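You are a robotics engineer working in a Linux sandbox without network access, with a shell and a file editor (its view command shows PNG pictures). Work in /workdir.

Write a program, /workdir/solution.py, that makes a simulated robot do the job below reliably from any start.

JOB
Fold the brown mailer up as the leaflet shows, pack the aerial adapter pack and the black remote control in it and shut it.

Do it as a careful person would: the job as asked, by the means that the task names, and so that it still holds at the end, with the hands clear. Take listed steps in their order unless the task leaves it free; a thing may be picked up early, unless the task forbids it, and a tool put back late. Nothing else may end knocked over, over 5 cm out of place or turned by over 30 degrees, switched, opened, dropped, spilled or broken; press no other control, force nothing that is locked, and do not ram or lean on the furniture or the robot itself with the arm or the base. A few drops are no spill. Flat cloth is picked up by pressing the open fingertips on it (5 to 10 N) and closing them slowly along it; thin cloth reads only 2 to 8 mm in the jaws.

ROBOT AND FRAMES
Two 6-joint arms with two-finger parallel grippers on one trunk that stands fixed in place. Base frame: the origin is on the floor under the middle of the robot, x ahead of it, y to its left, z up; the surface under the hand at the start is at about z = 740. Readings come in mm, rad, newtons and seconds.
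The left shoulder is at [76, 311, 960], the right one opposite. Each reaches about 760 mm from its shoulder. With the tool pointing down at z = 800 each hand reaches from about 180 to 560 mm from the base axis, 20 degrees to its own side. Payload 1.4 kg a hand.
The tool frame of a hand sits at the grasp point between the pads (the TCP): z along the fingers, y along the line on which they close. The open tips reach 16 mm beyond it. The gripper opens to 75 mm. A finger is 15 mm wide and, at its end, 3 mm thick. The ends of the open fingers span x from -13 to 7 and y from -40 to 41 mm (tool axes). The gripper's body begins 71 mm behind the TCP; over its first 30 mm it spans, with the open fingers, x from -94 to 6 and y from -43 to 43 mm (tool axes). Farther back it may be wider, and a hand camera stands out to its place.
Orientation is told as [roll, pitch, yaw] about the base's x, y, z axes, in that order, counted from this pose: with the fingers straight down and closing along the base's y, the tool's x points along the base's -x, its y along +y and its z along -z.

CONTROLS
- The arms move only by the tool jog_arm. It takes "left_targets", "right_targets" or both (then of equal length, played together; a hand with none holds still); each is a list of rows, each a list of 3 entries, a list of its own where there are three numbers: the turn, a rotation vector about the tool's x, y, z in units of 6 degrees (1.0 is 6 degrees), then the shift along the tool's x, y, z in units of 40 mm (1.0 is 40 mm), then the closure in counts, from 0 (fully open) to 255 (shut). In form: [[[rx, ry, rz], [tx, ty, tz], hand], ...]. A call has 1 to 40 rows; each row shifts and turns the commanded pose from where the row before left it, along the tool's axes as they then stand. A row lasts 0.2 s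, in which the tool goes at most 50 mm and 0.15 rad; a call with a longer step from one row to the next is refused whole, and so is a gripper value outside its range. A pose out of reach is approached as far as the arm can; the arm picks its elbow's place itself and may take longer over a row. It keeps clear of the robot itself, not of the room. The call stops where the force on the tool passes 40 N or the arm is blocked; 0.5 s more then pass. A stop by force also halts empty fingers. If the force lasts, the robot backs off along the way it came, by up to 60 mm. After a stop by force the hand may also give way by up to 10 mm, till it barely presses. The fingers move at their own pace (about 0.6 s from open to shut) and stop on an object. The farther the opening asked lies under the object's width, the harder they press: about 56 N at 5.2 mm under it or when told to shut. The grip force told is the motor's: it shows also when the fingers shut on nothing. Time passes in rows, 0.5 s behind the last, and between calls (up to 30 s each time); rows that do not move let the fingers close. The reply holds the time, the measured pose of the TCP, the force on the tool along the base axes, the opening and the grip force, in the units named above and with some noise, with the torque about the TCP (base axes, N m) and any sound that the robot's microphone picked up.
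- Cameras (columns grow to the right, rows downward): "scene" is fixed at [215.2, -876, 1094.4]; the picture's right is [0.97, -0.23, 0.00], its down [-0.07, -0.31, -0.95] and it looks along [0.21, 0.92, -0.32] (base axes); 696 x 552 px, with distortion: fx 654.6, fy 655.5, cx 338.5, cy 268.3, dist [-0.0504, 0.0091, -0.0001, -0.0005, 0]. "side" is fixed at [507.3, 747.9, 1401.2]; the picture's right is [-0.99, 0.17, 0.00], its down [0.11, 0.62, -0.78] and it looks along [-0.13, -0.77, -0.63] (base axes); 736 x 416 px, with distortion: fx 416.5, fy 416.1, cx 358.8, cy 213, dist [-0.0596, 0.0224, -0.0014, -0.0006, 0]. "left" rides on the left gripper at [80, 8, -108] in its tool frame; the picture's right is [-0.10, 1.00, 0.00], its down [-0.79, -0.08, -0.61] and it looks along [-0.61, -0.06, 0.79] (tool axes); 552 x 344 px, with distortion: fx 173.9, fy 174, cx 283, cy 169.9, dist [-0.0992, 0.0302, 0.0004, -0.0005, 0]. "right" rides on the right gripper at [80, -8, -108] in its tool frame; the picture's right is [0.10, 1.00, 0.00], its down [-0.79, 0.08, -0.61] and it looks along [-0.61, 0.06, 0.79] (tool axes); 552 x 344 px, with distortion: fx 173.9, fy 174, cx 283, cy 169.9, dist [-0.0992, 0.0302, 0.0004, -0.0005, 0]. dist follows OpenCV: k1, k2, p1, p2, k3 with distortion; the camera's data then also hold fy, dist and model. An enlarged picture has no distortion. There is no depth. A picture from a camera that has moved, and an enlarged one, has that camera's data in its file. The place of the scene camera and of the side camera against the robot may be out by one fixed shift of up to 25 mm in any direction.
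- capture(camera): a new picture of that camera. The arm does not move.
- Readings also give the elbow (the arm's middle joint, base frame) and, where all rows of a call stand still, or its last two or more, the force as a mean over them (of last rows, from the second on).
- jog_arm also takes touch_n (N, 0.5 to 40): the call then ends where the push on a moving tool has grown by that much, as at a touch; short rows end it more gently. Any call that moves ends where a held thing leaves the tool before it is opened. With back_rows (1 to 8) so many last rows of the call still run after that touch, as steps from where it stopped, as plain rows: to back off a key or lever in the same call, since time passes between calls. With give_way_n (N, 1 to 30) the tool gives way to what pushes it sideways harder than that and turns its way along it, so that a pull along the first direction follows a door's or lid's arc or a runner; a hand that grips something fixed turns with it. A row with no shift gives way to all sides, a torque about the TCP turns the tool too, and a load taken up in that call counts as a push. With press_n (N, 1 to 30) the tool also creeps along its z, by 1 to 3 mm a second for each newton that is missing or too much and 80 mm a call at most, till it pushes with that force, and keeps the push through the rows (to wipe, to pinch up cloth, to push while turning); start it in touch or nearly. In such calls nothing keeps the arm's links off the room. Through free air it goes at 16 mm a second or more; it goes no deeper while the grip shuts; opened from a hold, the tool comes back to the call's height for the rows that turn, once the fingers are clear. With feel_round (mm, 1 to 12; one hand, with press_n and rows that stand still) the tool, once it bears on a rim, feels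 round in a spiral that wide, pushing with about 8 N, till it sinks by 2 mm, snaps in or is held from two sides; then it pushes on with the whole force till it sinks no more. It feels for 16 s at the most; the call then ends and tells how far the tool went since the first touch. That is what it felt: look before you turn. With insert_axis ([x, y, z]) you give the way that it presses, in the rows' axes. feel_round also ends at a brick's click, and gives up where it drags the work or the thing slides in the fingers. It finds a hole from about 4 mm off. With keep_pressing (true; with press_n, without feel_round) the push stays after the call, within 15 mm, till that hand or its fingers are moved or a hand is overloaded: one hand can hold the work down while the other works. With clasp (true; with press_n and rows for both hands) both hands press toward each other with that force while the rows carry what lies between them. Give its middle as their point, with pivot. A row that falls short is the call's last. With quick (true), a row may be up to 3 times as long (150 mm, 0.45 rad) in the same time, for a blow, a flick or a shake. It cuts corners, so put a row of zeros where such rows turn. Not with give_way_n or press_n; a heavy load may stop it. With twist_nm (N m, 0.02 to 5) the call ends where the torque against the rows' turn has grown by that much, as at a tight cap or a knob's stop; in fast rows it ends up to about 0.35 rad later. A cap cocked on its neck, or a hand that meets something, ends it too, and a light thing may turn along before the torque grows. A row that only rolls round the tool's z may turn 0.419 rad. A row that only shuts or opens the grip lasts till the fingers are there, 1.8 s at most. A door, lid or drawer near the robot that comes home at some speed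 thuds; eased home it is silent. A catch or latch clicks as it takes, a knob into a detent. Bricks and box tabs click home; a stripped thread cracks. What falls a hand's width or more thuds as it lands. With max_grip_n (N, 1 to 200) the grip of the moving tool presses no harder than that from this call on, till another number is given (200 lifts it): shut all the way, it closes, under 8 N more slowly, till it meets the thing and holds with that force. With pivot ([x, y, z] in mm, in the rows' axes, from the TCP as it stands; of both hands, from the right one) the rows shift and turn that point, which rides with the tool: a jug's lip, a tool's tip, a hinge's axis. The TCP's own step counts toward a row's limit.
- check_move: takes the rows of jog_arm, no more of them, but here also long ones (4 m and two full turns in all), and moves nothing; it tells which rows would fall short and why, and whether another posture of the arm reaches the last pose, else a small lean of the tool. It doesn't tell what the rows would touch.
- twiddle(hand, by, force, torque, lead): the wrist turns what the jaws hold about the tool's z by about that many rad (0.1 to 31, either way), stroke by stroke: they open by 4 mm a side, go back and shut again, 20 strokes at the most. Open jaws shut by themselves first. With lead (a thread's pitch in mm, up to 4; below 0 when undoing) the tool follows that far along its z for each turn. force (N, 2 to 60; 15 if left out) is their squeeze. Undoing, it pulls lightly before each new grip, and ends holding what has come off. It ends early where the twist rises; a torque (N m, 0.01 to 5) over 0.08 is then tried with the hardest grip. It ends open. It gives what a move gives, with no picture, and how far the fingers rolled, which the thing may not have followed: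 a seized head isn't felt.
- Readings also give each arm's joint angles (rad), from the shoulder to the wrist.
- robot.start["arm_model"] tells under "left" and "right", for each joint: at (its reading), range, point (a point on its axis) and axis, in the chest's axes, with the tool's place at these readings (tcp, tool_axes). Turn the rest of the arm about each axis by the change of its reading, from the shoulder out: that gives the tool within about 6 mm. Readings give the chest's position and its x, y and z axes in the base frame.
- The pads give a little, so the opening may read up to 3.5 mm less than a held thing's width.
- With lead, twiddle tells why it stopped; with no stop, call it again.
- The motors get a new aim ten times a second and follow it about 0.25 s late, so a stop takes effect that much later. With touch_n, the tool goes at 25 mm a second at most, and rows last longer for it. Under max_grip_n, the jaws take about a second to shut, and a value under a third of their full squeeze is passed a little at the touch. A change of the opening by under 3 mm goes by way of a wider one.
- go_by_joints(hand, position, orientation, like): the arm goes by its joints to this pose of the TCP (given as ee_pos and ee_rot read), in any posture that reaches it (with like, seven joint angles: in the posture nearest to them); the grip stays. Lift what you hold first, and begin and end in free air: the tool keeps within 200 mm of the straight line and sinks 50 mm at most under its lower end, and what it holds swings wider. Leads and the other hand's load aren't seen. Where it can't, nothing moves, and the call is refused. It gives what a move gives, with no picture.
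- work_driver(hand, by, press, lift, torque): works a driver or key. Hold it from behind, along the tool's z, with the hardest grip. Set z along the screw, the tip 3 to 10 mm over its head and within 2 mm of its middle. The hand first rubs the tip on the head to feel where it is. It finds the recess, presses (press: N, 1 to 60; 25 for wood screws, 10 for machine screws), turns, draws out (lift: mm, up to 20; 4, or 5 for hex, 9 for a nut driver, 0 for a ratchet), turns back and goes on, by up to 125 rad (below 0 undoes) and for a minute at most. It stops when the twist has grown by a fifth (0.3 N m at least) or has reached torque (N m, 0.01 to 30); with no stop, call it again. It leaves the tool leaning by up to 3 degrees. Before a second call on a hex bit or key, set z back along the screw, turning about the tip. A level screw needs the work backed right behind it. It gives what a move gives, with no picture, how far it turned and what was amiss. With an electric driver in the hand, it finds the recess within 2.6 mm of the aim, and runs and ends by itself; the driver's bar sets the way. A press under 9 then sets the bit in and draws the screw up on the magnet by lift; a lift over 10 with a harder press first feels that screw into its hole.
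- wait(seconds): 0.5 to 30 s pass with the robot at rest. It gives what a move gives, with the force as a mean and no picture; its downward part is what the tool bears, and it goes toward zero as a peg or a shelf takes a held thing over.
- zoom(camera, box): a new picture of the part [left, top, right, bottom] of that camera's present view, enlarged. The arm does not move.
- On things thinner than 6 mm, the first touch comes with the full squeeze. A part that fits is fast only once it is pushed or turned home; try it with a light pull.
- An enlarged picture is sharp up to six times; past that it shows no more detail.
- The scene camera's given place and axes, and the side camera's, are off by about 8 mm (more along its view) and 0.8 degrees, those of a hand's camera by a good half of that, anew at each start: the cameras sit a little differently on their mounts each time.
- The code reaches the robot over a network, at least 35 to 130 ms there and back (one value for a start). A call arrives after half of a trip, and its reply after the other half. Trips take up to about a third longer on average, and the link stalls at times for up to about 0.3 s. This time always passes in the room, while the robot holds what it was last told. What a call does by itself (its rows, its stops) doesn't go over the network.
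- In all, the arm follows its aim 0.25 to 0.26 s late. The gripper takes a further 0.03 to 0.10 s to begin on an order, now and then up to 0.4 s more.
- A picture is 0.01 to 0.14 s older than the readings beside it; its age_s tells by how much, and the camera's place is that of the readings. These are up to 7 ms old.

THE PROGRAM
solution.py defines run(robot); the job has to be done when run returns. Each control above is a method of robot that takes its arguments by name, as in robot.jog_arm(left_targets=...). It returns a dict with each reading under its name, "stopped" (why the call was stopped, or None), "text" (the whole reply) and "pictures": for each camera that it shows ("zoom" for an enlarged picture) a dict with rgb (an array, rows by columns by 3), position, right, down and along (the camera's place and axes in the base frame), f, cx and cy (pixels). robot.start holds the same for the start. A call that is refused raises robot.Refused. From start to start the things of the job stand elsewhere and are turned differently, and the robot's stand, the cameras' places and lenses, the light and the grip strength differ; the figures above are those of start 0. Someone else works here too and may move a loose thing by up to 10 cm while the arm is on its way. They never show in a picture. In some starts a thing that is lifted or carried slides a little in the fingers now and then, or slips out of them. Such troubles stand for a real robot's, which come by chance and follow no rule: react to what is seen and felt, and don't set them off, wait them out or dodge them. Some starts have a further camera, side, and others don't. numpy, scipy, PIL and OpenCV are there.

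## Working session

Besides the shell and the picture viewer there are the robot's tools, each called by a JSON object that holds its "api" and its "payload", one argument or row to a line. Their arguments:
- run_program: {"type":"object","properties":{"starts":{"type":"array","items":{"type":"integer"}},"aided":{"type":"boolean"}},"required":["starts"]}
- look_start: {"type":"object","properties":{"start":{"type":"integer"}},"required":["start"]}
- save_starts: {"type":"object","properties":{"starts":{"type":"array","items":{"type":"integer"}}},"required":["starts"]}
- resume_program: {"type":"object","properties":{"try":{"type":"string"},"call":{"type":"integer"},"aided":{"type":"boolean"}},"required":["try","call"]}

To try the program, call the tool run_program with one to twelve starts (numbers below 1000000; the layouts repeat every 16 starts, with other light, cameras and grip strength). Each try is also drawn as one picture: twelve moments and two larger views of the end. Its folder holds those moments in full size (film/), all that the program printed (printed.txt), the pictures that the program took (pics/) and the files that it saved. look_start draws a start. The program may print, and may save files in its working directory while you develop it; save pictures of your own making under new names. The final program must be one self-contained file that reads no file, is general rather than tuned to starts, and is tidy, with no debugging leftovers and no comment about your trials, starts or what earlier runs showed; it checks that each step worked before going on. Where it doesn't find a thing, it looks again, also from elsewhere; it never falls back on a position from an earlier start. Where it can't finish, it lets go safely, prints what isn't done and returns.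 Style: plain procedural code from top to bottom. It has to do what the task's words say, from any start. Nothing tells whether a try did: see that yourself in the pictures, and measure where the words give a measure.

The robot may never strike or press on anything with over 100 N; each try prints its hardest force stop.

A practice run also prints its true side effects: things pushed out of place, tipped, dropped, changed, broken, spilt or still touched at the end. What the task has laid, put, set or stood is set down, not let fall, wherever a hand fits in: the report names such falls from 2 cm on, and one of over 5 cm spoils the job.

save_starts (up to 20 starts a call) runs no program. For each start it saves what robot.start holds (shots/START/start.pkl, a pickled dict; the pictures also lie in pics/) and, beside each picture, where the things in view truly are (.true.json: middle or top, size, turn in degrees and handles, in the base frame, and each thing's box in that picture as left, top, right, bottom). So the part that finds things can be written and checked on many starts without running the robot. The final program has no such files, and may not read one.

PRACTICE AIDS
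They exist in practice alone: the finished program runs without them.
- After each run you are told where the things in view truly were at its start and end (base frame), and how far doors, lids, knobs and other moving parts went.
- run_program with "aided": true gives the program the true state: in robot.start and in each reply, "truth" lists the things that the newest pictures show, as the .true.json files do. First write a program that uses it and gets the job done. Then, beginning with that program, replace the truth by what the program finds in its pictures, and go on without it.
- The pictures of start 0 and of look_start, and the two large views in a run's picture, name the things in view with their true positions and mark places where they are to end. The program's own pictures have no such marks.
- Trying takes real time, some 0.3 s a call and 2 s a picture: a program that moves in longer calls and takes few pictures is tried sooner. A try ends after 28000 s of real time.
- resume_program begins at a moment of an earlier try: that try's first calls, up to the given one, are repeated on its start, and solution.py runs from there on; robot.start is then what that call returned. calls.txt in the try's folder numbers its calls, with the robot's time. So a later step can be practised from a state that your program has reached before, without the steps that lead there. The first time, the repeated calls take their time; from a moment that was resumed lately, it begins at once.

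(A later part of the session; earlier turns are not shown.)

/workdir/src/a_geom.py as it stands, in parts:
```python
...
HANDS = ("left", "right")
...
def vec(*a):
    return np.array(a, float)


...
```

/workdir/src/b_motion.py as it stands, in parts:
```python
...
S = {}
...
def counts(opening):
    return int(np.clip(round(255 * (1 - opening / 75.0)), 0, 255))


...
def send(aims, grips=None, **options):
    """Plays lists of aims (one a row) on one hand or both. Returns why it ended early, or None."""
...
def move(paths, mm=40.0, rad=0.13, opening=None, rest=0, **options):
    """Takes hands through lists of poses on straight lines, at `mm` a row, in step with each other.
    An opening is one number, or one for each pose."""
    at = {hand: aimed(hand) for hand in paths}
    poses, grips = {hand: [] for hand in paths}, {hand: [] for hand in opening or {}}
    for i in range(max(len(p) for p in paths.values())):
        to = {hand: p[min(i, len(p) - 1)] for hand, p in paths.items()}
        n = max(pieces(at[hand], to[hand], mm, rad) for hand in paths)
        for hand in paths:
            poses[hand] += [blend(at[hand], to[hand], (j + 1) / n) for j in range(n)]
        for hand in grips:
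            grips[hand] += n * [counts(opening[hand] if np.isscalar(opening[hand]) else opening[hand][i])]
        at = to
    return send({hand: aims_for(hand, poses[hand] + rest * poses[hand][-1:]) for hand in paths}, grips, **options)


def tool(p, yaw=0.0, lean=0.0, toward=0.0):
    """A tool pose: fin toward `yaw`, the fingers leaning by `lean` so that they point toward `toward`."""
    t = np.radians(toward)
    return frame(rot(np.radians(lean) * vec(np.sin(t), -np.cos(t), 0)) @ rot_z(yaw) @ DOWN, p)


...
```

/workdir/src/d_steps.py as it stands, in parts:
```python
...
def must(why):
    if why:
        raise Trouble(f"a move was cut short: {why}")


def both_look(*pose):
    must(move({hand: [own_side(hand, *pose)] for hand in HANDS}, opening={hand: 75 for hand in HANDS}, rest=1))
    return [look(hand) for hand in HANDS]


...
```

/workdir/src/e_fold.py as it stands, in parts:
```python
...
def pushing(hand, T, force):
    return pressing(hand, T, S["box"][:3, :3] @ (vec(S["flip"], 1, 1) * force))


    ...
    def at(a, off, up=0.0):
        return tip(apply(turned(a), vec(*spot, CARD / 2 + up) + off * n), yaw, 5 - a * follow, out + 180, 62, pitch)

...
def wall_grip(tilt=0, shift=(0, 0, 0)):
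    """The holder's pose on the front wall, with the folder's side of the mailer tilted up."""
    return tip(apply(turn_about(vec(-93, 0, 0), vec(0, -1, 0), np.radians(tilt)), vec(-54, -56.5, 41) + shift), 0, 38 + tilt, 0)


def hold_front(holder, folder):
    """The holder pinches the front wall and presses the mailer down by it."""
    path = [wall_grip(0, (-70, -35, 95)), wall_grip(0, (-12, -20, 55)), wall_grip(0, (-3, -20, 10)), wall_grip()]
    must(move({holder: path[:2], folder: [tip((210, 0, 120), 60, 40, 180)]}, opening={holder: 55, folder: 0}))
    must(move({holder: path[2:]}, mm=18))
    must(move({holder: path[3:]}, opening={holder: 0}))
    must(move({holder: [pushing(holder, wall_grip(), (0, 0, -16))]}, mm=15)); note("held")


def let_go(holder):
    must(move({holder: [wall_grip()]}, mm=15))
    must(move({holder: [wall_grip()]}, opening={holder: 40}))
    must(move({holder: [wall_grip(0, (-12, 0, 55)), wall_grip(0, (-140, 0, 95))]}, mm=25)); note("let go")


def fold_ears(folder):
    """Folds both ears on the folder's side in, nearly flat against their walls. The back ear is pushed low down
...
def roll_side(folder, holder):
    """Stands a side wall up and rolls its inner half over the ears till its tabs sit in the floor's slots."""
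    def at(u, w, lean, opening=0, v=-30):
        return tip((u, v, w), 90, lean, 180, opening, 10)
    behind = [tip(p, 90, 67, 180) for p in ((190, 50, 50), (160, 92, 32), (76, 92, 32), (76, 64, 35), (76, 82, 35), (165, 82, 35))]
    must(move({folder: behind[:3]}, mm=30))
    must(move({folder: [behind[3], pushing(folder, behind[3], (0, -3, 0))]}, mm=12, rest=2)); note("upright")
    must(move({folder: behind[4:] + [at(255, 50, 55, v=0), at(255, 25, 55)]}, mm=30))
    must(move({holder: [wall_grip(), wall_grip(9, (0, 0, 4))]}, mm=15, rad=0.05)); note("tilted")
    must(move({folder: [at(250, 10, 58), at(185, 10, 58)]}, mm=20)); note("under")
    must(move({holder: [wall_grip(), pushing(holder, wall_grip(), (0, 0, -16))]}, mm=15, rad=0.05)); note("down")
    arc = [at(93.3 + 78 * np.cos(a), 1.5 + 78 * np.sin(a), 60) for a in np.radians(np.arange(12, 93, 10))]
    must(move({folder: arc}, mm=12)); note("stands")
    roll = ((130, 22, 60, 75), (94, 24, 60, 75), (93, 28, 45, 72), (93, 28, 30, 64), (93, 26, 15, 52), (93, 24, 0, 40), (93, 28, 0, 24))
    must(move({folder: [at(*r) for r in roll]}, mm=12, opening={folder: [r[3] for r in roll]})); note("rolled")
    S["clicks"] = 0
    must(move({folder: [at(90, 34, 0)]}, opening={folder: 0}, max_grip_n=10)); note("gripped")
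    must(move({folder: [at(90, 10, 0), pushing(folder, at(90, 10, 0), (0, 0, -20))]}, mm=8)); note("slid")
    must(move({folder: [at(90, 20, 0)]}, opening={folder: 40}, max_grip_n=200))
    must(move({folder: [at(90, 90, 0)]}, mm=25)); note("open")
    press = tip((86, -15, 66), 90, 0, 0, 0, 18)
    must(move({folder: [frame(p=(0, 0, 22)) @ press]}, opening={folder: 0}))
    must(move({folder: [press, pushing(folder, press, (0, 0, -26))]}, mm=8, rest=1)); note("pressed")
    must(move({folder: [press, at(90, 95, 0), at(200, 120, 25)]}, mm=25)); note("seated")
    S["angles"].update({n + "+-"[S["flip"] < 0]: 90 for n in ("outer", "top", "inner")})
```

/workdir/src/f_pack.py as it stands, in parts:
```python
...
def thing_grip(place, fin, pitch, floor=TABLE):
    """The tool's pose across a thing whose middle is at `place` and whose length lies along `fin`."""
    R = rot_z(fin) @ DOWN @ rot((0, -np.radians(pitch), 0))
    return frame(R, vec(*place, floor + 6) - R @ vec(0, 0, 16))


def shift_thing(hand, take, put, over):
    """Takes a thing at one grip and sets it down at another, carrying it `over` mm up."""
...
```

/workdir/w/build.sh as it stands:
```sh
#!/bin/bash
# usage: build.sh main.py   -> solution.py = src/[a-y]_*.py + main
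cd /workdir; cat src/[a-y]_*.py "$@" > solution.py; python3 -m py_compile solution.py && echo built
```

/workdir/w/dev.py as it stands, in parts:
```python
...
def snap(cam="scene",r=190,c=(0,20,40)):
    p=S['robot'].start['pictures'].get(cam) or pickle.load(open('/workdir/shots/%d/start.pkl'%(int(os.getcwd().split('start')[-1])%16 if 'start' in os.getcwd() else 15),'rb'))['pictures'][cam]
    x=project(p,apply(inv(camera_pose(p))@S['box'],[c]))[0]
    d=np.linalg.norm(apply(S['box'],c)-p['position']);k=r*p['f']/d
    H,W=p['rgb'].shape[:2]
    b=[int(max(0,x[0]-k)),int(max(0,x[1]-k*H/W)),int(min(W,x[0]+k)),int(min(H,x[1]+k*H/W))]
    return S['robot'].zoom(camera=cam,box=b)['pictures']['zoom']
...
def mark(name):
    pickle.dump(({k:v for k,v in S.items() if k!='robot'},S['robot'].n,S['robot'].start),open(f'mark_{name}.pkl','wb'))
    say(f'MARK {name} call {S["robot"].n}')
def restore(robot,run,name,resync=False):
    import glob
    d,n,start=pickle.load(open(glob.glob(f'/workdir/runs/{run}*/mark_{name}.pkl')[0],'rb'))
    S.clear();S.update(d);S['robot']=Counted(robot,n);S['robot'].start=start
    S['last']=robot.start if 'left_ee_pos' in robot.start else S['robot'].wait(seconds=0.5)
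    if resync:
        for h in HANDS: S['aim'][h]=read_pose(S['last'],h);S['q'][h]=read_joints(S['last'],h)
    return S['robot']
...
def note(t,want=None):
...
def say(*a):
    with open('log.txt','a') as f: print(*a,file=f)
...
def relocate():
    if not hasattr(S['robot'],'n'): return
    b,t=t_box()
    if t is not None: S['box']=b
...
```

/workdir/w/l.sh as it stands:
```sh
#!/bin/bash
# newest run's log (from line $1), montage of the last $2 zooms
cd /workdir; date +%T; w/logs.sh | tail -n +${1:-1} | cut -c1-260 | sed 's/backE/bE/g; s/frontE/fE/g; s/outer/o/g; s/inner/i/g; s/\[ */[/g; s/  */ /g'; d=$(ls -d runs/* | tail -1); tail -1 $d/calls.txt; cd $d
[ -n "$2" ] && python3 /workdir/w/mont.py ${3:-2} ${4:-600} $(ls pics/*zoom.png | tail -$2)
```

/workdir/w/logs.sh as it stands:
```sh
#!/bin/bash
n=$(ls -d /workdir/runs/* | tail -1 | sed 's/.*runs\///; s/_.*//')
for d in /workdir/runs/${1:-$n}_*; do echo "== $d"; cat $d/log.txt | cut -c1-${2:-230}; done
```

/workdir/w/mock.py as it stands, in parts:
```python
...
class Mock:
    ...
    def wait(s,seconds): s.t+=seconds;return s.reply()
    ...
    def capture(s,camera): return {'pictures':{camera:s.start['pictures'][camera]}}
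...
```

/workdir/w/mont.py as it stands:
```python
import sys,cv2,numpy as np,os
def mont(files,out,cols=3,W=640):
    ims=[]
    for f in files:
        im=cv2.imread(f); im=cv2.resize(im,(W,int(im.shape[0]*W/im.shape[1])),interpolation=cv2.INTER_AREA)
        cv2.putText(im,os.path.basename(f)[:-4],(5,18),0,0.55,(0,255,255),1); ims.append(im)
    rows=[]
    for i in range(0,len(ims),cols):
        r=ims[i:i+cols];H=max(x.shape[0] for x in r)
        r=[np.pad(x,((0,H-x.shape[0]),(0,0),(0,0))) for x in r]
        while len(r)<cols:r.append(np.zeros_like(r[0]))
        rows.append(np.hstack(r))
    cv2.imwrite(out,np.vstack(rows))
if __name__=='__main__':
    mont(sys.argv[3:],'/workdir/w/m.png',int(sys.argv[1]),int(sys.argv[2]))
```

```bash
cd /workdir && cat >> w/dev.py <<'E'
def t_thing(name):
    for cam in ('side','scene'):
        for t in S['robot'].capture(camera=cam).get('truth',[]):
            if name in t['name']: return vec(*t['centre'][:2]),t['yaw'],t
E
cat > w/e15.py <<'E'
def main(robot):
    robot=restore(robot,'049','turned');S['flip']=1
    L,R=HANDS
    p,yaw,t=t_thing('remote');say(t)
    shift_thing(L,thing_grip(p,yaw,15),thing_grip((380,420),-20,15),110)
    say(t_thing('remote')[2])
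    S['last']=robot.wait(seconds=0.5);relocate()
    hold_front(L,R);fold_ears(R);let_go(L);S['flip']=-1;relocate()
    hold_front(R,L);fold_ears(L);mark('ears');roll_side(L,R);let_go(R);S['flip']=1;relocate();mark('one')
    hold_front(L,R);roll_side(R,L);let_go(L);relocate()
    both_look(340,220,880)
    snap(r=170,c=(0,0,70));snap('side',r=170,c=(0,0,70))
E
w/build.sh w/dev.py w/e15.py; grep -h -A12 '"black remote' shots/15/pics/*side.true.json | tr -d ' \n' | cut -c1-600
```

```text
built
{"time_s":0.0,"things":[{"name":"brownmailer","centre":[297.0,-20.0,741.0],"size":[186.0,113.0,3.0],"yaw":-88.0,"tilt":0,"foot_top_z":[740.0,743.0],"box":[340,207,426,281]},{"name":"aerialadapterpack","centre":[283.0,-416.0,750.0],"size":[80.0,45.0,20.0],"yaw":65.0,"tilt":0,"foot_top_z":[740.0,760.0],"box":[420,130,456,155]},{"name":"brownmailerinside","top":[301.0,-20.0,743.0],"size":[142.0,86.0],"yaw":-88.0},{"name":"blackremotecontrol","centre":[354.0,287.0,749.0],"size":[40.0,92.0,18.0],"yaw":-84.0,"tilt":0,"foot_top_z":[740.0,758.0],"box":[247,339,318,379]},{"name":"brownmailerrightinnerw
```

```bash
cd /workdir && sed -i "s/return vec(\*t\['centre'\]\[:2\]),t\['yaw'\],t/return vec(*t['centre'][:2]),(t['yaw']+90*(t['size'][1]>t['size'][0])+90)%180-90,t/" w/dev.py && w/build.sh w/dev.py w/e15.py
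```

```text
built
```

{"api": "resume_program", "payload": {
  "try": "049_start15",
  "call": 89,
  "aided": true
}}

```text
start 15: the program ran to its end; ended at 382 s after 80 calls; force stops 0; side effects: none; picture: runs/056_start15/film.png
truly, at the start (base frame, mm): brown mailer middle [297.0, -20.0, 741.0], turned -88.0 degrees; aerial adapter pack middle [283.0, -416.0, 750.0], turned 65.0 degrees; brown mailer inside top [301.0, -20.0, 743.0], turned -88.0 degrees; black remote control middle [354.0, 287.0, 749.0], turned -84.0 degrees; brown mailer right inner wall middle [306.0, -214.0, 741.0], turned to 0.0 degrees (shut 90.0, open 0.0); brown mailer right wall top middle [304.0, -179.0, 741.0], turned to 0.0 degrees (shut 90.0, open 0.0); brown mailer right outer wall middle [303.0, -145.0, 741.0], turned to -0.0 degrees (shut 90.0, open 0.0); brown mailer left outer wall middle [292.0, 105.0, 741.0], turned to -0.0 degrees (shut 90.0, open 0.0); brown mailer left wall top middle [290.0, 140.0, 741.0], turned to 0.0 degrees (shut 90.0, open 0.0); brown mailer right back ear middle [389.0, -131.0, 741.0], turned to 0.0 degrees (shut 90.0, open 0.0); brown mailer left back ear middle [379.0, 99.0, 741.0], turned to 0.0 degrees (shut 90.0, open 0.0); brown mailer left inner wall middle [289.0, 174.0, 741.0], turned to 0.0 degrees (shut 90.0, open 0.0); brown mailer right front ear middle [216.0, -138.0, 741.0], turned to -0.0 degrees (shut 90.0, open 0.0); brown mailer left front ear middle [206.0, 91.0, 741.0], turned to -0.0 degrees (shut 90.0, open 0.0); brown mailer back wall middle [385.0, -16.0, 741.0], turned to -0.0 degrees (shut 90.0, open 0.0); brown mailer left lid wing middle [467.0, 93.0, 741.0], turned to 0.0 degrees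 (shut 90.0, open 0.0)
truly, at the end (base frame, mm): brown mailer middle [406.0, -4.0, 741.0], turned -89.0 degrees; aerial adapter pack middle [283.0, -416.0, 750.0], turned 65.0 degrees; brown mailer inside top [410.0, -4.0, 743.0], turned -89.0 degrees; black remote control middle [380.0, 420.0, 749.0], turned -110.0 degrees; brown mailer left inner wall middle [404.0, 119.0, 812.0], turned to 36.4 degrees (shut 90.0, open 0.0); brown mailer right wall top middle [409.0, -139.0, 791.0], turned to 51.7 degrees (shut 90.0, open 0.0); brown mailer left wall top middle [403.0, 138.0, 785.0], turned to 53.1 degrees (shut 90.0, open 0.0); brown mailer right inner wall middle [409.0, -115.0, 815.0], turned to 39.0 degrees (shut 90.0, open 0.0); brown mailer right outer wall middle [409.0, -119.0, 765.0], turned to 47.5 degrees (shut 90.0, open 0.0); brown mailer right front ear middle [376.0, -94.0, 773.0], turned to 89.9 degrees (shut 90.0, open 0.0); brown mailer left outer wall middle [404.0, 114.0, 761.0], turned to 38.9 degrees (shut 90.0, open 0.0); brown mailer right lid wing middle [475.0, -108.0, 859.0], turned to 0.1 degrees (shut 90.0, open 0.0); brown mailer left front ear middle [372.0, 86.0, 773.0], turned to 89.4 degrees (shut 90.0, open 0.0); brown mailer left lid wing middle [471.0, 103.0, 859.0], turned to -0.6 degrees (shut 90.0, open 0.0); brown mailer right back ear middle [445.0, -98.0, 775.0], turned to 79.5 degrees (shut 90.0, open 0.0); brown mailer left back ear middle [441.0, 86.0, 775.0], turned to 91.4 degrees (shut 90.0, open 0.0)
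truly, parts that move: brown mailer right inner wall turns from 90 (shut) to 0 (open) degrees: 0 at the start, 0 to 72.6 on the way, 39 at the end; brown mailer right wall top turns from 90 (shut) to 0 (open) degrees: 0 at the start, 0 to 90.6 on the way, 51.7 at the end; brown mailer right outer wall turns from 90 (shut) to 0 (open) degrees: -0 at the start, -0 to 89.6 on the way, 47.5 at the end; brown mailer left outer wall turns from 90 (shut) to 0 (open) degrees: -0 at the start, -0 to 90.2 on the way, 38.9 at the end; brown mailer left wall top turns from 90 (shut) to 0 (open) degrees: 0 at the start, 0 to 95.8 on the way, 53.1 at the end; brown mailer right back ear turns from 90 (shut) to 0 (open) degrees: 0 at the start, -10.3 to 172 on the way, 79.5 at the end; brown mailer left back ear turns from 90 (shut) to 0 (open) degrees: 0 at the start, -9.9 to 171.9 on the way, 91.4 at the end; brown mailer left inner wall turns from 90 (shut) to 0 (open) degrees: 0 at the start, 0 to 67 on the way, 36.4 at the end
```

```bash
cd /workdir && w/l.sh 1 2
```

```text
00:50:10
== /workdir/runs/056_start15
{'name': 'black remote control', 'centre': [354.0, 287.0, 749.0], 'size': [40.0, 92.0, 18.0], 'yaw': -84.0, 'tilt': 0, 'foot_top_z': [740.0, 758.0]}
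taken t=203 L[-286 -31 8]F[0 0 0]w39 R[217 -54 124]F[-1 1 -1]w45 off5,-0,0,z0,t0 bE+=-10 bE-=-10 front=88 fE+=-40 fE-=-40
carried t=205 L[-415 -3 116]F[0 -1 -1]w39 off5,-0,0,z0,t0 back=72 lid=7
set t=208 L[-417 -3 11]F[0 0 0]w39 off5,-0,0,z0,t0 
released t=210 L[-418 -4 115]F[0 0 -1]w63 off5,-0,0,z0,t0 
{'name': 'black remote control', 'centre': [380.0, 420.0, 749.0], 'size': [40.0, 92.0, 18.0], 'yaw': -110.0, 'tilt': 0, 'foot_top_z': [740.0, 758.0]}
held t=219 L[-56 -60 39]F[0 -1 21]w3 R[210 1 122]F[0 -1 0]w0 off0,1,0,z1,t0 
flat t=227 R[53 61 24]F[1 -3 1]w0 off0,1,0,z1,t0 back=55 bE+=172
ear t=230 R[148 -1 51]F[0 2 -2]w0 off0,1,0,z1,t0 back=67 bE+=92
flat t=238 R[53 -50 28]F[1 4 0]w0 off0,1,0,z1,t0 fE+=172
ear t=241 R[147 6 55]F[-1 -1 -1]w0 off0,0,0,z1,t0 fE+=93
let go t=248 L[-192 -57 135]F[1 1 -2]w39 R[199 -17 112]F[0 0 1]w0 off1,2,0,z0,t0 
held t=257 L[-207 0 123]F[0 0 0]w0 R[56 -56 40]F[-1 0 18]w3 off0,3,1,z1,t0 
flat t=265 L[-51 60 25]F[0 -2 0]w0 off0,3,1,z1,t0 back=64 bE-=172
ear t=268 L[-149 -4 49]F[2 2 -2]w0 off0,3,1,z1,t0 back=67 bE-=92
flat t=276 L[-53 -49 30]F[-1 4 0]w0 off-1,2,1,z1,t0 fE-=172
ear t=279 L[-148 6 53]F[1 2 -1]w0 off-1,2,1,z1,t0 fE-=94
MARK ears call 93
upright t=286 L[-75 63 37]F[-1 2 0]w0 off-1,2,1,z1,t1 back=92
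tilted t=291 L[-251 -28 28]F[0 0 1]w0 R[61 -53 50]F[0 -1 0]w3 off1,3,1,z16,t8 back=86 o+=7
under t=293 L[-186 -30 10]F[-1 0 -1]w0 off1,3,1,z16,t8 
down t=296 R[59 -56 40]F[0 0 18]w3 off3,3,0,z1,t0 i-=6 o+=1 o-=12 top-=7
stands t=300 L[-92 -28 79]F[-2 0 -1]w0 off3,3,0,z1,t0 i-=3 o-=88 top-=4
rolled t=305 L[-77 -19 35]F[-2 1 1]w22 off5,7,-2,z0,t0 i-=62 o-=90 top-=96
gripped t=305 L[-81 -18 35]F[1 1 -2]w19 off5,6,-2,z1,t0 bE-=89 fE-=89 i-=66
slid t=309 L[-78 -22 13]F[-1 0 23]w25 off5,6,-2,z0,t0 
open t=312 L[-87 -30 88]F[0 0 0]w40 off5,6,-1,z1,t0 i-=39 o-=58 top-=60
pressed t=317 L[-88 -21 59]F[1 0 28]w0 off5,6,-1,z0,t0 bE-=92 i-=47 lid=5 o-=48 top-=72
seated t=320 L[-200 -28 121]F[0 1 0]w0 off5,6,-1,z1,t0 i-=37 top-=55
let go t=325 R[192 -57 138]F[-1 -1 -1]w40 off2,7,0,z0,t0 
MARK one call 111
held t=334 L[-56 -59 38]F[1 -2 19]w2 R[209 3 124]F[-1 0 0]w0 off0,1,0,z1,t0 back=83 o-=37
upright t=339 R[75 63 35]F[1 3 1]w0 off0,1,-1,z1,t1 back=91
tilted t=345 L[-60 -56 48]F[0 0 -1]w2 R[253 -26 28]F[1 1 0]w0 off-4,1,0,z14,t8 back=84
under t=346 R[187 -28 13]F[1 1 -1]w0 off-4,1,0,z14,t8 
down t=349 L[-57 -60 38]F[-1 0 20]w2 off-3,1,0,z1,t0 i+=6 o+=12 top+=7
stands t=353 R[91 -25 81]F[1 2 0]w0 off-4,1,0,z1,t0 i+=3 o+=88 top+=4
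rolled t=358 L[-58 -57 38]F[-1 0 20]w3 R[71 -2 48]F[3 0 2]w28 off-10,8,4,z1,t0 bE+=89 fE+=90 i+=46 top+=89
gripped t=360 R[78 -4 49]F[-1 3 3]w14 off-10,7,4,z1,t0 bE+=91 i+=73 o+=90 top+=90
slid t=363 R[82 -6 37]F[3 -7 21]w14 off-10,7,4,z0,t0 
open t=365 R[87 -27 89]F[-1 1 -2]w40 off-8,5,2,z1,t0 bE+=88 i+=42 o+=57 top+=56
pressed t=370 R[98 -18 58]F[0 0 27]w0 off-8,5,2,z0,t0 bE+=76 i+=49 o+=40 top+=69 top-=53
seated t=373 R[197 -27 122]F[0 2 0]w0 off-8,5,2,z1,t0 back=82 i+=39 lid=7 top+=52
let go t=378 L[-192 -57 135]F[1 0 -2]w39 off-3,6,0,z0,t0 bE+=80 o+=48
MARK end call 138
169 382.3 s zoom
```

View /workdir/w/m.png

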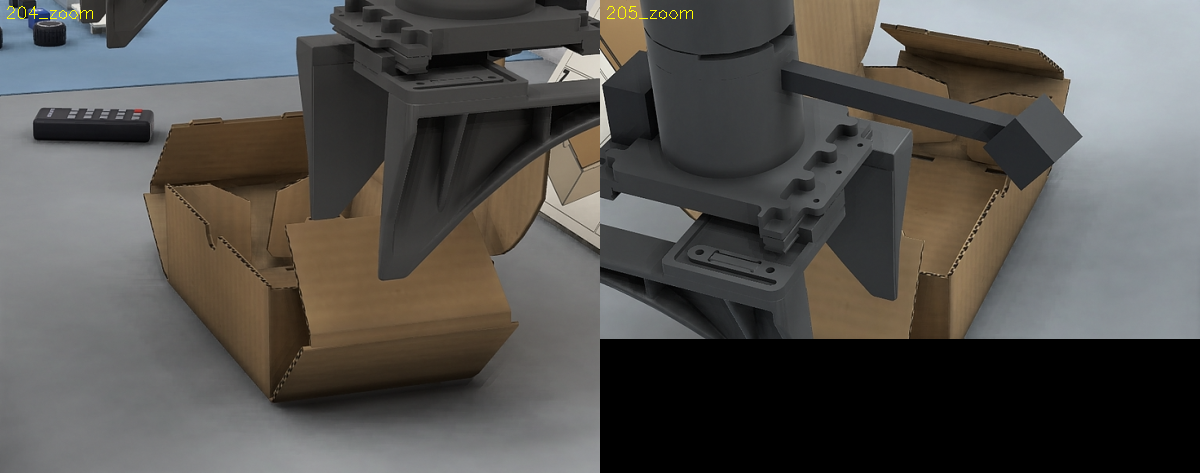

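```bash
cd /workdir && python3 - <<'E'
s=open('src/b_motion.py').read()
s=s.replace('''            grips[hand] += n * [counts(opening[hand] if np.isscalar(opening[hand]) else opening[hand][i])]
''','''            span = [opening[hand]] * 2 if np.isscalar(opening[hand]) else (opening[hand][max(i - 1, 0)], opening[hand][i])
            grips[hand] += [counts(x) for x in np.linspace(*span, n + 1)[:-1]]
''')
open('src/b_motion.py','w').write(s)
s=open('src/e_fold.py').read()
a=s.index("    roll = ((130");b=s.index('    must(move({folder: [at(90, 10, 0), pushing')
s=s[:a]+'''    must(move({folder: [at(130, 22, 60, 75)]}, mm=12, opening={folder: 75}))
    roll = ((94, 24, 60, 75), (94, 22, 45, 70), (94, 21, 32, 58), (94, 20, 18, 44), (94, 20, 6, 32), (93, 22, 0, 22), (93, 22, 0, 22))
    path = [pushing(folder, at(*r), (0, 0, -f)) for r, f in zip(roll, (0, 2, 4, 4, 4, 2, 0))]
    must(move({folder: path}, mm=12, rad=0.09, opening={folder: [r[3] for r in roll]})); note("rolled")
    S["clicks"] = 0
    must(move({folder: [at(90, 28, 0)]}, opening={folder: 9}, rest=2)); note("squeezed")
    must(move({folder: [at(90, 34, 0)]}, opening={folder: 15}, rest=2)); note("eased")
    must(move({folder: [at(90, 34, 0)]}, opening={folder: 0}, max_grip_n=10, rest=4)); note("gripped")
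'''+s[b:]
open('src/e_fold.py','w').write(s)
E
cat > w/e15.py <<'E'
def main(robot):
    robot=restore(robot,'056','ears')
    L,R=HANDS
    robot.capture(camera='side');S['last']=robot.wait(seconds=0.5);note('start')
    roll_side(L,R);let_go(R);S['flip']=1;relocate();mark('one')
    hold_front(L,R);roll_side(R,L);let_go(L);relocate()
    both_look(340,260,900)
    snap(r=170,c=(0,0,70));snap('side',r=170,c=(0,0,70))
E
w/build.sh w/dev.py w/e15.py
```

```text
built
```

{"api": "resume_program", "payload": {
  "try": "056_start15",
  "call": 124,
  "aided": true
}}

```text
start 15: the program ran to its end; ended at 307 s after 13 calls; force stops 0; side effects: kit box front is still touched; kit box left side is still touched; kit box left inner is still touched; picture: runs/057_start15/film.png
truly, at the start (base frame, mm): brown mailer middle [297.0, -20.0, 741.0], turned -88.0 degrees; aerial adapter pack middle [283.0, -416.0, 750.0], turned 65.0 degrees; brown mailer inside top [301.0, -20.0, 743.0], turned -88.0 degrees; black remote control middle [354.0, 287.0, 749.0], turned -84.0 degrees; brown mailer right inner wall middle [306.0, -214.0, 741.0], turned to 0.0 degrees (shut 90.0, open 0.0); brown mailer right wall top middle [304.0, -179.0, 741.0], turned to 0.0 degrees (shut 90.0, open 0.0); brown mailer right outer wall middle [303.0, -145.0, 741.0], turned to -0.0 degrees (shut 90.0, open 0.0); brown mailer left outer wall middle [292.0, 105.0, 741.0], turned to -0.0 degrees (shut 90.0, open 0.0); brown mailer left wall top middle [290.0, 140.0, 741.0], turned to 0.0 degrees (shut 90.0, open 0.0); brown mailer right back ear middle [389.0, -131.0, 741.0], turned to 0.0 degrees (shut 90.0, open 0.0); brown mailer left back ear middle [379.0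, 99.0, 741.0], turned to 0.0 degrees (shut 90.0, open 0.0); brown mailer left inner wall middle [289.0, 174.0, 741.0], turned to 0.0 degrees (shut 90.0, open 0.0); brown mailer right front ear middle [216.0, -138.0, 741.0], turned to -0.0 degrees (shut 90.0, open 0.0); brown mailer left front ear middle [206.0, 91.0, 741.0], turned to -0.0 degrees (shut 90.0, open 0.0); brown mailer back wall middle [385.0, -16.0, 741.0], turned to -0.0 degrees (shut 90.0, open 0.0); brown mailer left lid wing middle [467.0, 93.0, 741.0], turned to 0.0 degrees (shut 90.0, open 0.0)
truly, at the end (base frame, mm): brown mailer middle [397.0, -8.0, 742.0], turned -89.0 degrees; aerial adapter pack middle [283.0, -416.0, 750.0], turned 65.0 degrees; brown mailer inside top [401.0, -8.0, 744.0], turned -89.0 degrees; black remote control middle [380.0, 420.0, 749.0], turned -110.0 degrees; brown mailer left front ear middle [363.0, 82.0, 772.0], turned to 89.5 degrees (shut 90.0, open 0.0); brown mailer left inner wall middle [395.0, 77.0, 777.0], turned to 107.0 degrees (shut 90.0, open 0.0); brown mailer left outer wall middle [395.0, 86.0, 774.0], turned to 89.7 degrees (shut 90.0, open 0.0); brown mailer right front ear middle [367.0, -97.0, 772.0], turned to 93.3 degrees (shut 90.0, open 0.0); brown mailer left wall top middle [395.0, 82.0, 806.0], turned to 69.6 degrees (shut 90.0, open 0.0); brown mailer front wall middle [340.0, -9.0, 773.0], turned to 89.6 degrees (shut 90.0, open 0.0); brown mailer left back ear middle [430.0, 83.0, 776.0], turned to 89.6 degrees (shut 90.0, open 0.0); brown mailer right back ear middle [434.0, -96.0, 776.0], turned to 92.3 degrees (shut 90.0, open 0.0); brown mailer right outer wall middle [399.0, -133.0, 743.0], turned to 0.8 degrees (shut 90.0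, open 0.0); brown mailer right wall top middle [400.0, -168.0, 743.0], turned to 1.1 degrees (shut 90.0, open 0.0); brown mailer back wall middle [457.0, -7.0, 774.0], turned to 82.8 degrees (shut 90.0, open 0.0); brown mailer left lid wing middle [460.0, 99.0, 860.0], turned to 0.7 degrees (shut 90.0, open 0.0)
truly, parts that move: brown mailer right inner wall turns from 90 (shut) to 0 (open) degrees: 0 at the start, 0 to 0.5 on the way, 0.5 at the end; brown mailer right wall top turns from 90 (shut) to 0 (open) degrees: 0 at the start, 0 to 1.1 on the way, 1.1 at the end; brown mailer right outer wall turns from 90 (shut) to 0 (open) degrees: -0 at the start, -0 to 6.9 on the way, 0.8 at the end; brown mailer left outer wall turns from 90 (shut) to 0 (open) degrees: -0 at the start, -0 to 90 on the way, 89.7 at the end; brown mailer left wall top turns from 90 (shut) to 0 (open) degrees: 0 at the start, 0 to 90.2 on the way, 69.6 at the end; brown mailer right back ear turns from 90 (shut) to 0 (open) degrees: 0 at the start, -10.3 to 172 on the way, 92.3 at the end; brown mailer left back ear turns from 90 (shut) to 0 (open) degrees: 0 at the start, -9.9 to 171.9 on the way, 89.6 at the end; brown mailer left inner wall turns from 90 (shut) to 0 (open) degrees: 0 at the start, 0 to 111.7 on the way, 107 at the end
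```

```bash
cd /workdir && w/l.sh 1 2
```

```text
00:56:11
== /workdir/runs/057_start15
start t=281 L[-197 -17 108]F[0 1 0]w0 R[56 -56 40]F[1 0 18]w3 off0,3,1,z1,t0 back=68 bE+=92 front=89 fE+=93 fE-=94
upright t=286 L[-76 63 37]F[-2 3 1]w0 off0,3,1,z1,t1 back=92 bE-=92 lid=7
tilted t=292 L[-252 -28 28]F[0 0 0]w0 R[61 -53 51]F[-2 2 -1]w3 off1,3,1,z16,t8 back=86 o+=7
under t=294 L[-186 -30 10]F[-1 -1 0]w0 off1,3,1,z16,t8 
down t=296 R[58 -56 40]F[0 1 20]w3 off3,3,0,z1,t0 i-=6 o+=1 o-=12 top-=7
stands t=300 L[-92 -28 79]F[-1 1 0]w0 off3,3,0,z1,t0 i-=3 o-=88 top-=4
rolled t=306 L[-78 -31 20]F[0 -1 0]w23 off3,4,0,z1,t1 bE-=89 fE-=90 i-=74 top-=90
Traceback (most recent call last):
 File "solution.py", line 1081, in run
 try: main(robot)
 ~~~~^^^^^^^
 File "solution.py", line 1116, in main
 roll_side(L,R);let_go(R);S['flip']=1;relocate();mark('one')
 ~~~~~~~~~^^^^^
 File "solution.py", line 988, in roll_side
 must(move({folder: [at(90, 28, 0)]}, opening={folder: 9}, rest=2)); note("squeezed")
 ~~~~^^^^^^^^^^^^^^^^^^^^^^^^^^^^^^^^^^^^^^^^^^^^^^^^^^^^^^^^^^^^^^
 File "solution.py", line 712, in must
 raise Trouble(f"a move was cut short: {why}")
<run_path>.Trouble: a move was cut short: stopped in row 3 (left hand): the held thing left the tool; the commanded pose is now the measured one

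fail t=307 STOP stopped in row 3 (left hand): the held thing left the tool; the commanded pose is now the L[-86 -31 22]F[0 -2 0]w9 R[55 -54 44]F[1 0 1]w3 off3,4,0,z1,t1 back=83 i-=112 o-=90 top-=68
MARK end call 106
137 307.4 s zoom
```

View /workdir/w/m.png

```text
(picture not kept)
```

```bash
cd /workdir && python3 - <<'E'
s=open('src/b_motion.py').read()
s=s.replace('''def tool(p, yaw''','''def jaws(hand, opening, rows=2, **options):
    """Opens or shuts a hand that stands still. Returns the opening that it reads then."""
    send({hand: rows * [S["aim"][hand]]}, {hand: [counts(opening)]}, **options)
    return S["last"][hand + "_width"]


def tool(p, yaw''')
open('src/b_motion.py','w').write(s)
s=open('src/e_fold.py').read()
a=s.index('    must(move({folder: [at(90, 28, 0)]}, opening={folder: 9}');b=s.index('    must(move({folder: [at(90, 10, 0), pushing')
s=s[:a]+'''    jaws(folder, 9); note("squeezed")
    jaws(folder, 16)
    must(move({folder: [at(90, 38, 0)]})); note("eased")
    jaws(folder, 0, 6, max_grip_n=10); note("gripped")
'''+s[b:]
s=s.replace('''    must(move({folder: [at(90, 20, 0)]}, opening={folder: 40}, max_grip_n=200))
''','''    jaws(folder, 30, max_grip_n=200)
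''')
s=s.replace("    must(move({holder: path[3:]}, opening={holder: 0}))\n","    jaws(holder, 0)\n")
s=s.replace("    must(move({holder: [wall_grip()]}, opening={holder: 40}))\n","    jaws(holder, 40)\n")
open('src/e_fold.py','w').write(s)
E
w/build.sh w/dev.py w/e15.py
```

```text
built
```

{"api": "resume_program", "payload": {
  "try": "056_start15",
  "call": 124,
  "aided": true
}}

```text
start 15: the program ran to its end; ended at 392 s after 55 calls; force stops 1, the hardest at 40 N; side effects: none; picture: runs/058_start15/film.png
truly, at the start (base frame, mm): brown mailer middle [297.0, -20.0, 741.0], turned -88.0 degrees; aerial adapter pack middle [283.0, -416.0, 750.0], turned 65.0 degrees; brown mailer inside top [301.0, -20.0, 743.0], turned -88.0 degrees; black remote control middle [354.0, 287.0, 749.0], turned -84.0 degrees; brown mailer right inner wall middle [306.0, -214.0, 741.0], turned to 0.0 degrees (shut 90.0, open 0.0); brown mailer right wall top middle [304.0, -179.0, 741.0], turned to 0.0 degrees (shut 90.0, open 0.0); brown mailer right outer wall middle [303.0, -145.0, 741.0], turned to -0.0 degrees (shut 90.0, open 0.0); brown mailer left outer wall middle [292.0, 105.0, 741.0], turned to -0.0 degrees (shut 90.0, open 0.0); brown mailer left wall top middle [290.0, 140.0, 741.0], turned to 0.0 degrees (shut 90.0, open 0.0); brown mailer right back ear middle [389.0, -131.0, 741.0], turned to 0.0 degrees (shut 90.0, open 0.0); brown mailer left back ear middle [379.0, 99.0, 741.0], turned to 0.0 degrees (shut 90.0, open 0.0); brown mailer left inner wall middle [289.0, 174.0, 741.0], turned to 0.0 degrees (shut 90.0, open 0.0); brown mailer right front ear middle [216.0, -138.0, 741.0], turned to -0.0 degrees (shut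 90.0, open 0.0); brown mailer left front ear middle [206.0, 91.0, 741.0], turned to -0.0 degrees (shut 90.0, open 0.0); brown mailer back wall middle [385.0, -16.0, 741.0], turned to -0.0 degrees (shut 90.0, open 0.0); brown mailer left lid wing middle [467.0, 93.0, 741.0], turned to 0.0 degrees (shut 90.0, open 0.0)
truly, at the end (base frame, mm): brown mailer middle [405.0, 2.0, 741.0], turned -94.0 degrees; aerial adapter pack middle [283.0, -416.0, 750.0], turned 65.0 degrees; brown mailer inside top [409.0, 1.0, 743.0], turned -94.0 degrees; black remote control middle [380.0, 420.0, 749.0], turned -110.0 degrees; brown mailer right wall top middle [397.0, -132.0, 793.0], turned to 48.3 degrees (shut 90.0, open 0.0); brown mailer left wall top middle [414.0, 139.0, 789.0], turned to 50.1 degrees (shut 90.0, open 0.0); brown mailer right inner wall middle [399.0, -103.0, 806.0], turned to 62.7 degrees (shut 90.0, open 0.0); brown mailer left inner wall middle [412.0, 110.0, 803.0], turned to 65.3 degrees (shut 90.0, open 0.0); brown mailer right lid wing middle [465.0, -108.0, 859.0], turned to 0.1 degrees (shut 90.0, open 0.0); brown mailer right outer wall middle [398.0, -112.0, 765.0], turned to 48.9 degrees (shut 90.0, open 0.0); brown mailer left outer wall middle [412.0, 117.0, 764.0], turned to 44.7 degrees (shut 90.0, open 0.0); brown mailer left front ear middle [378.0, 94.0, 773.0], turned to 89.4 degrees (shut 90.0, open 0.0); brown mailer left lid wing middle [478.0, 103.0, 859.0], turned to 0.7 degrees (shut 90.0, open 0.0); brown mailer right front ear middle [367.0, -86.0, 773.0], turned to 89.4 degrees (shut 90.0, open 0.0); brown mailer right back ear middle [435.0, -92.0, 775.0], turned to 85.2 degrees (shut 90.0, open 0.0); brown mailer left back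 ear middle [446.0, 89.0, 775.0], turned to 91.1 degrees (shut 90.0, open 0.0)
truly, parts that move: brown mailer right inner wall turns from 90 (shut) to 0 (open) degrees: 0 at the start, 0 to 109.3 on the way, 62.7 at the end; brown mailer right wall top turns from 90 (shut) to 0 (open) degrees: 0 at the start, 0 to 90.8 on the way, 48.3 at the end; brown mailer right outer wall turns from 90 (shut) to 0 (open) degrees: -0 at the start, -0 to 89.9 on the way, 48.9 at the end; brown mailer left outer wall turns from 90 (shut) to 0 (open) degrees: -0 at the start, -0 to 90 on the way, 44.7 at the end; brown mailer left wall top turns from 90 (shut) to 0 (open) degrees: 0 at the start, 0 to 89.7 on the way, 50.1 at the end; brown mailer right back ear turns from 90 (shut) to 0 (open) degrees: 0 at the start, 0 to 92.4 on the way, 85.2 at the end; brown mailer left back ear turns from 90 (shut) to 0 (open) degrees: 0 at the start, 0 to 112 on the way, 91.1 at the end; brown mailer left inner wall turns from 90 (shut) to 0 (open) degrees: 0 at the start, 0 to 111.6 on the way, 65.3 at the end
```

```bash
cd /workdir && w/l.sh 7 2
```

```text
01:06:57
stands t=300 L[-93 -28 79]F[-1 0 0]w0 off3,4,0,z1,t0 i-=3 o-=88 top-=4
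rolled t=306 L[-79 -32 21]F[-1 -1 -1]w22 off3,4,0,z1,t1 bE-=89 fE-=90 i-=74 top-=90
squeezed t=307 STOP stopped in row 2 (left hand): the held thing left the tool; the commanded pose is now the L[-86 -31 23]F[0 0 -1]w10 R[55 -54 44]F[0 -1 0]w3 off2,4,0,z1,t0 back=83 i-=110 o-=90 top-=69
eased t=309 L[-87 -30 35]F[0 0 0]w16 off3,4,0,z1,t0 i-=108
gripped t=311 L[-86 -31 35]F[0 0 0]w9 off3,4,0,z1,t0 i-=112
slid t=314 L[-89 -35 27]F[-1 -2 34]w9 off3,4,0,z1,t0 
open t=317 L[-93 -33 80]F[2 1 -1]w30 R[52 -54 45]F[1 0 0]w3 off-2,3,1,z2,t1 bE-=87 i-=64 o-=51 top-=49
pressed t=322 L[-79 -20 58]F[1 0 29]w0 R[55 -53 44]F[0 0 0]w3 off2,5,0,z1,t0 back=85 bE-=112 i-=70 o-=62 top-=48
seated t=325 L[-202 -29 115]F[1 0 0]w0 off2,5,0,z1,t0 i-=65 o-=51
let go t=329 R[195 -59 133]F[0 -1 -1]w40 off2,5,0,z0,t0 bE-=92
MARK one call 117
held t=338 L[-54 -59 40]F[2 0 22]w3 R[209 1 121]F[-1 0 1]w0 off-1,3,-1,z1,t0 back=82 i-=67 o-=47
upright t=344 R[77 62 32]F[1 5 -1]w0 off-1,3,-2,z2,t1 back=92
tilted t=349 L[-60 -53 51]F[1 1 2]w3 R[255 -30 27]F[0 0 1]w0 off-6,4,-2,z14,t8 back=85 i-=65
under t=351 R[188 -30 10]F[2 0 -1]w0 off-6,4,-2,z14,t8 
down t=353 L[-57 -57 40]F[-1 -1 22]w3 off-6,5,-1,z1,t0 i+=5 o+=10 top+=6
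stands t=358 R[92 -30 78]F[2 0 1]w0 off-6,5,-1,z1,t0 i+=3 o+=85 top+=4
rolled t=363 R[75 -32 21]F[0 -2 -3]w22 off-7,5,-1,z1,t0 bE+=89 fE+=89 i+=73 o+=89 top+=91
squeezed t=365 STOP stopped in row 2 (right hand): the held thing left the tool; the commanded pose is now the L[-52 -53 45]F[0 1 -1]w3 R[82 -32 24]F[1 -3 1]w13 off-6,5,-1,z1,t0 back=82 i+=107 top+=70
eased t=367 R[82 -29 35]F[-3 1 1]w16 off-4,5,-1,z2,t0 i+=97 top+=73
gripped t=369 R[83 -29 35]F[0 1 0]w13 off-5,5,-1,z1,t0 i+=101
slid t=372 R[85 -29 2]F[-1 -1 18]w10 off-5,6,-1,z1,t0 i+=109 top+=69
open t=376 L[-49 -54 46]F[1 -1 1]w3 R[86 -34 87]F[-1 1 -1]w30 off0,3,-2,z3,t1 bE+=87 i+=63 o+=51 top+=50
pressed t=381 R[89 -19 60]F[0 0 27]w0 off-3,3,-2,z1,t0 bE+=84 i+=70 o+=49
seated t=384 R[200 -28 120]F[-1 -2 0]w0 off-3,3,-1,z0,t0 i+=63
let go t=388 L[-196 -62 133]F[-1 -2 0]w40 off-9,7,-5,z0,t0 o-=45 top-=50
MARK end call 148
179 392.1 s zoom
```

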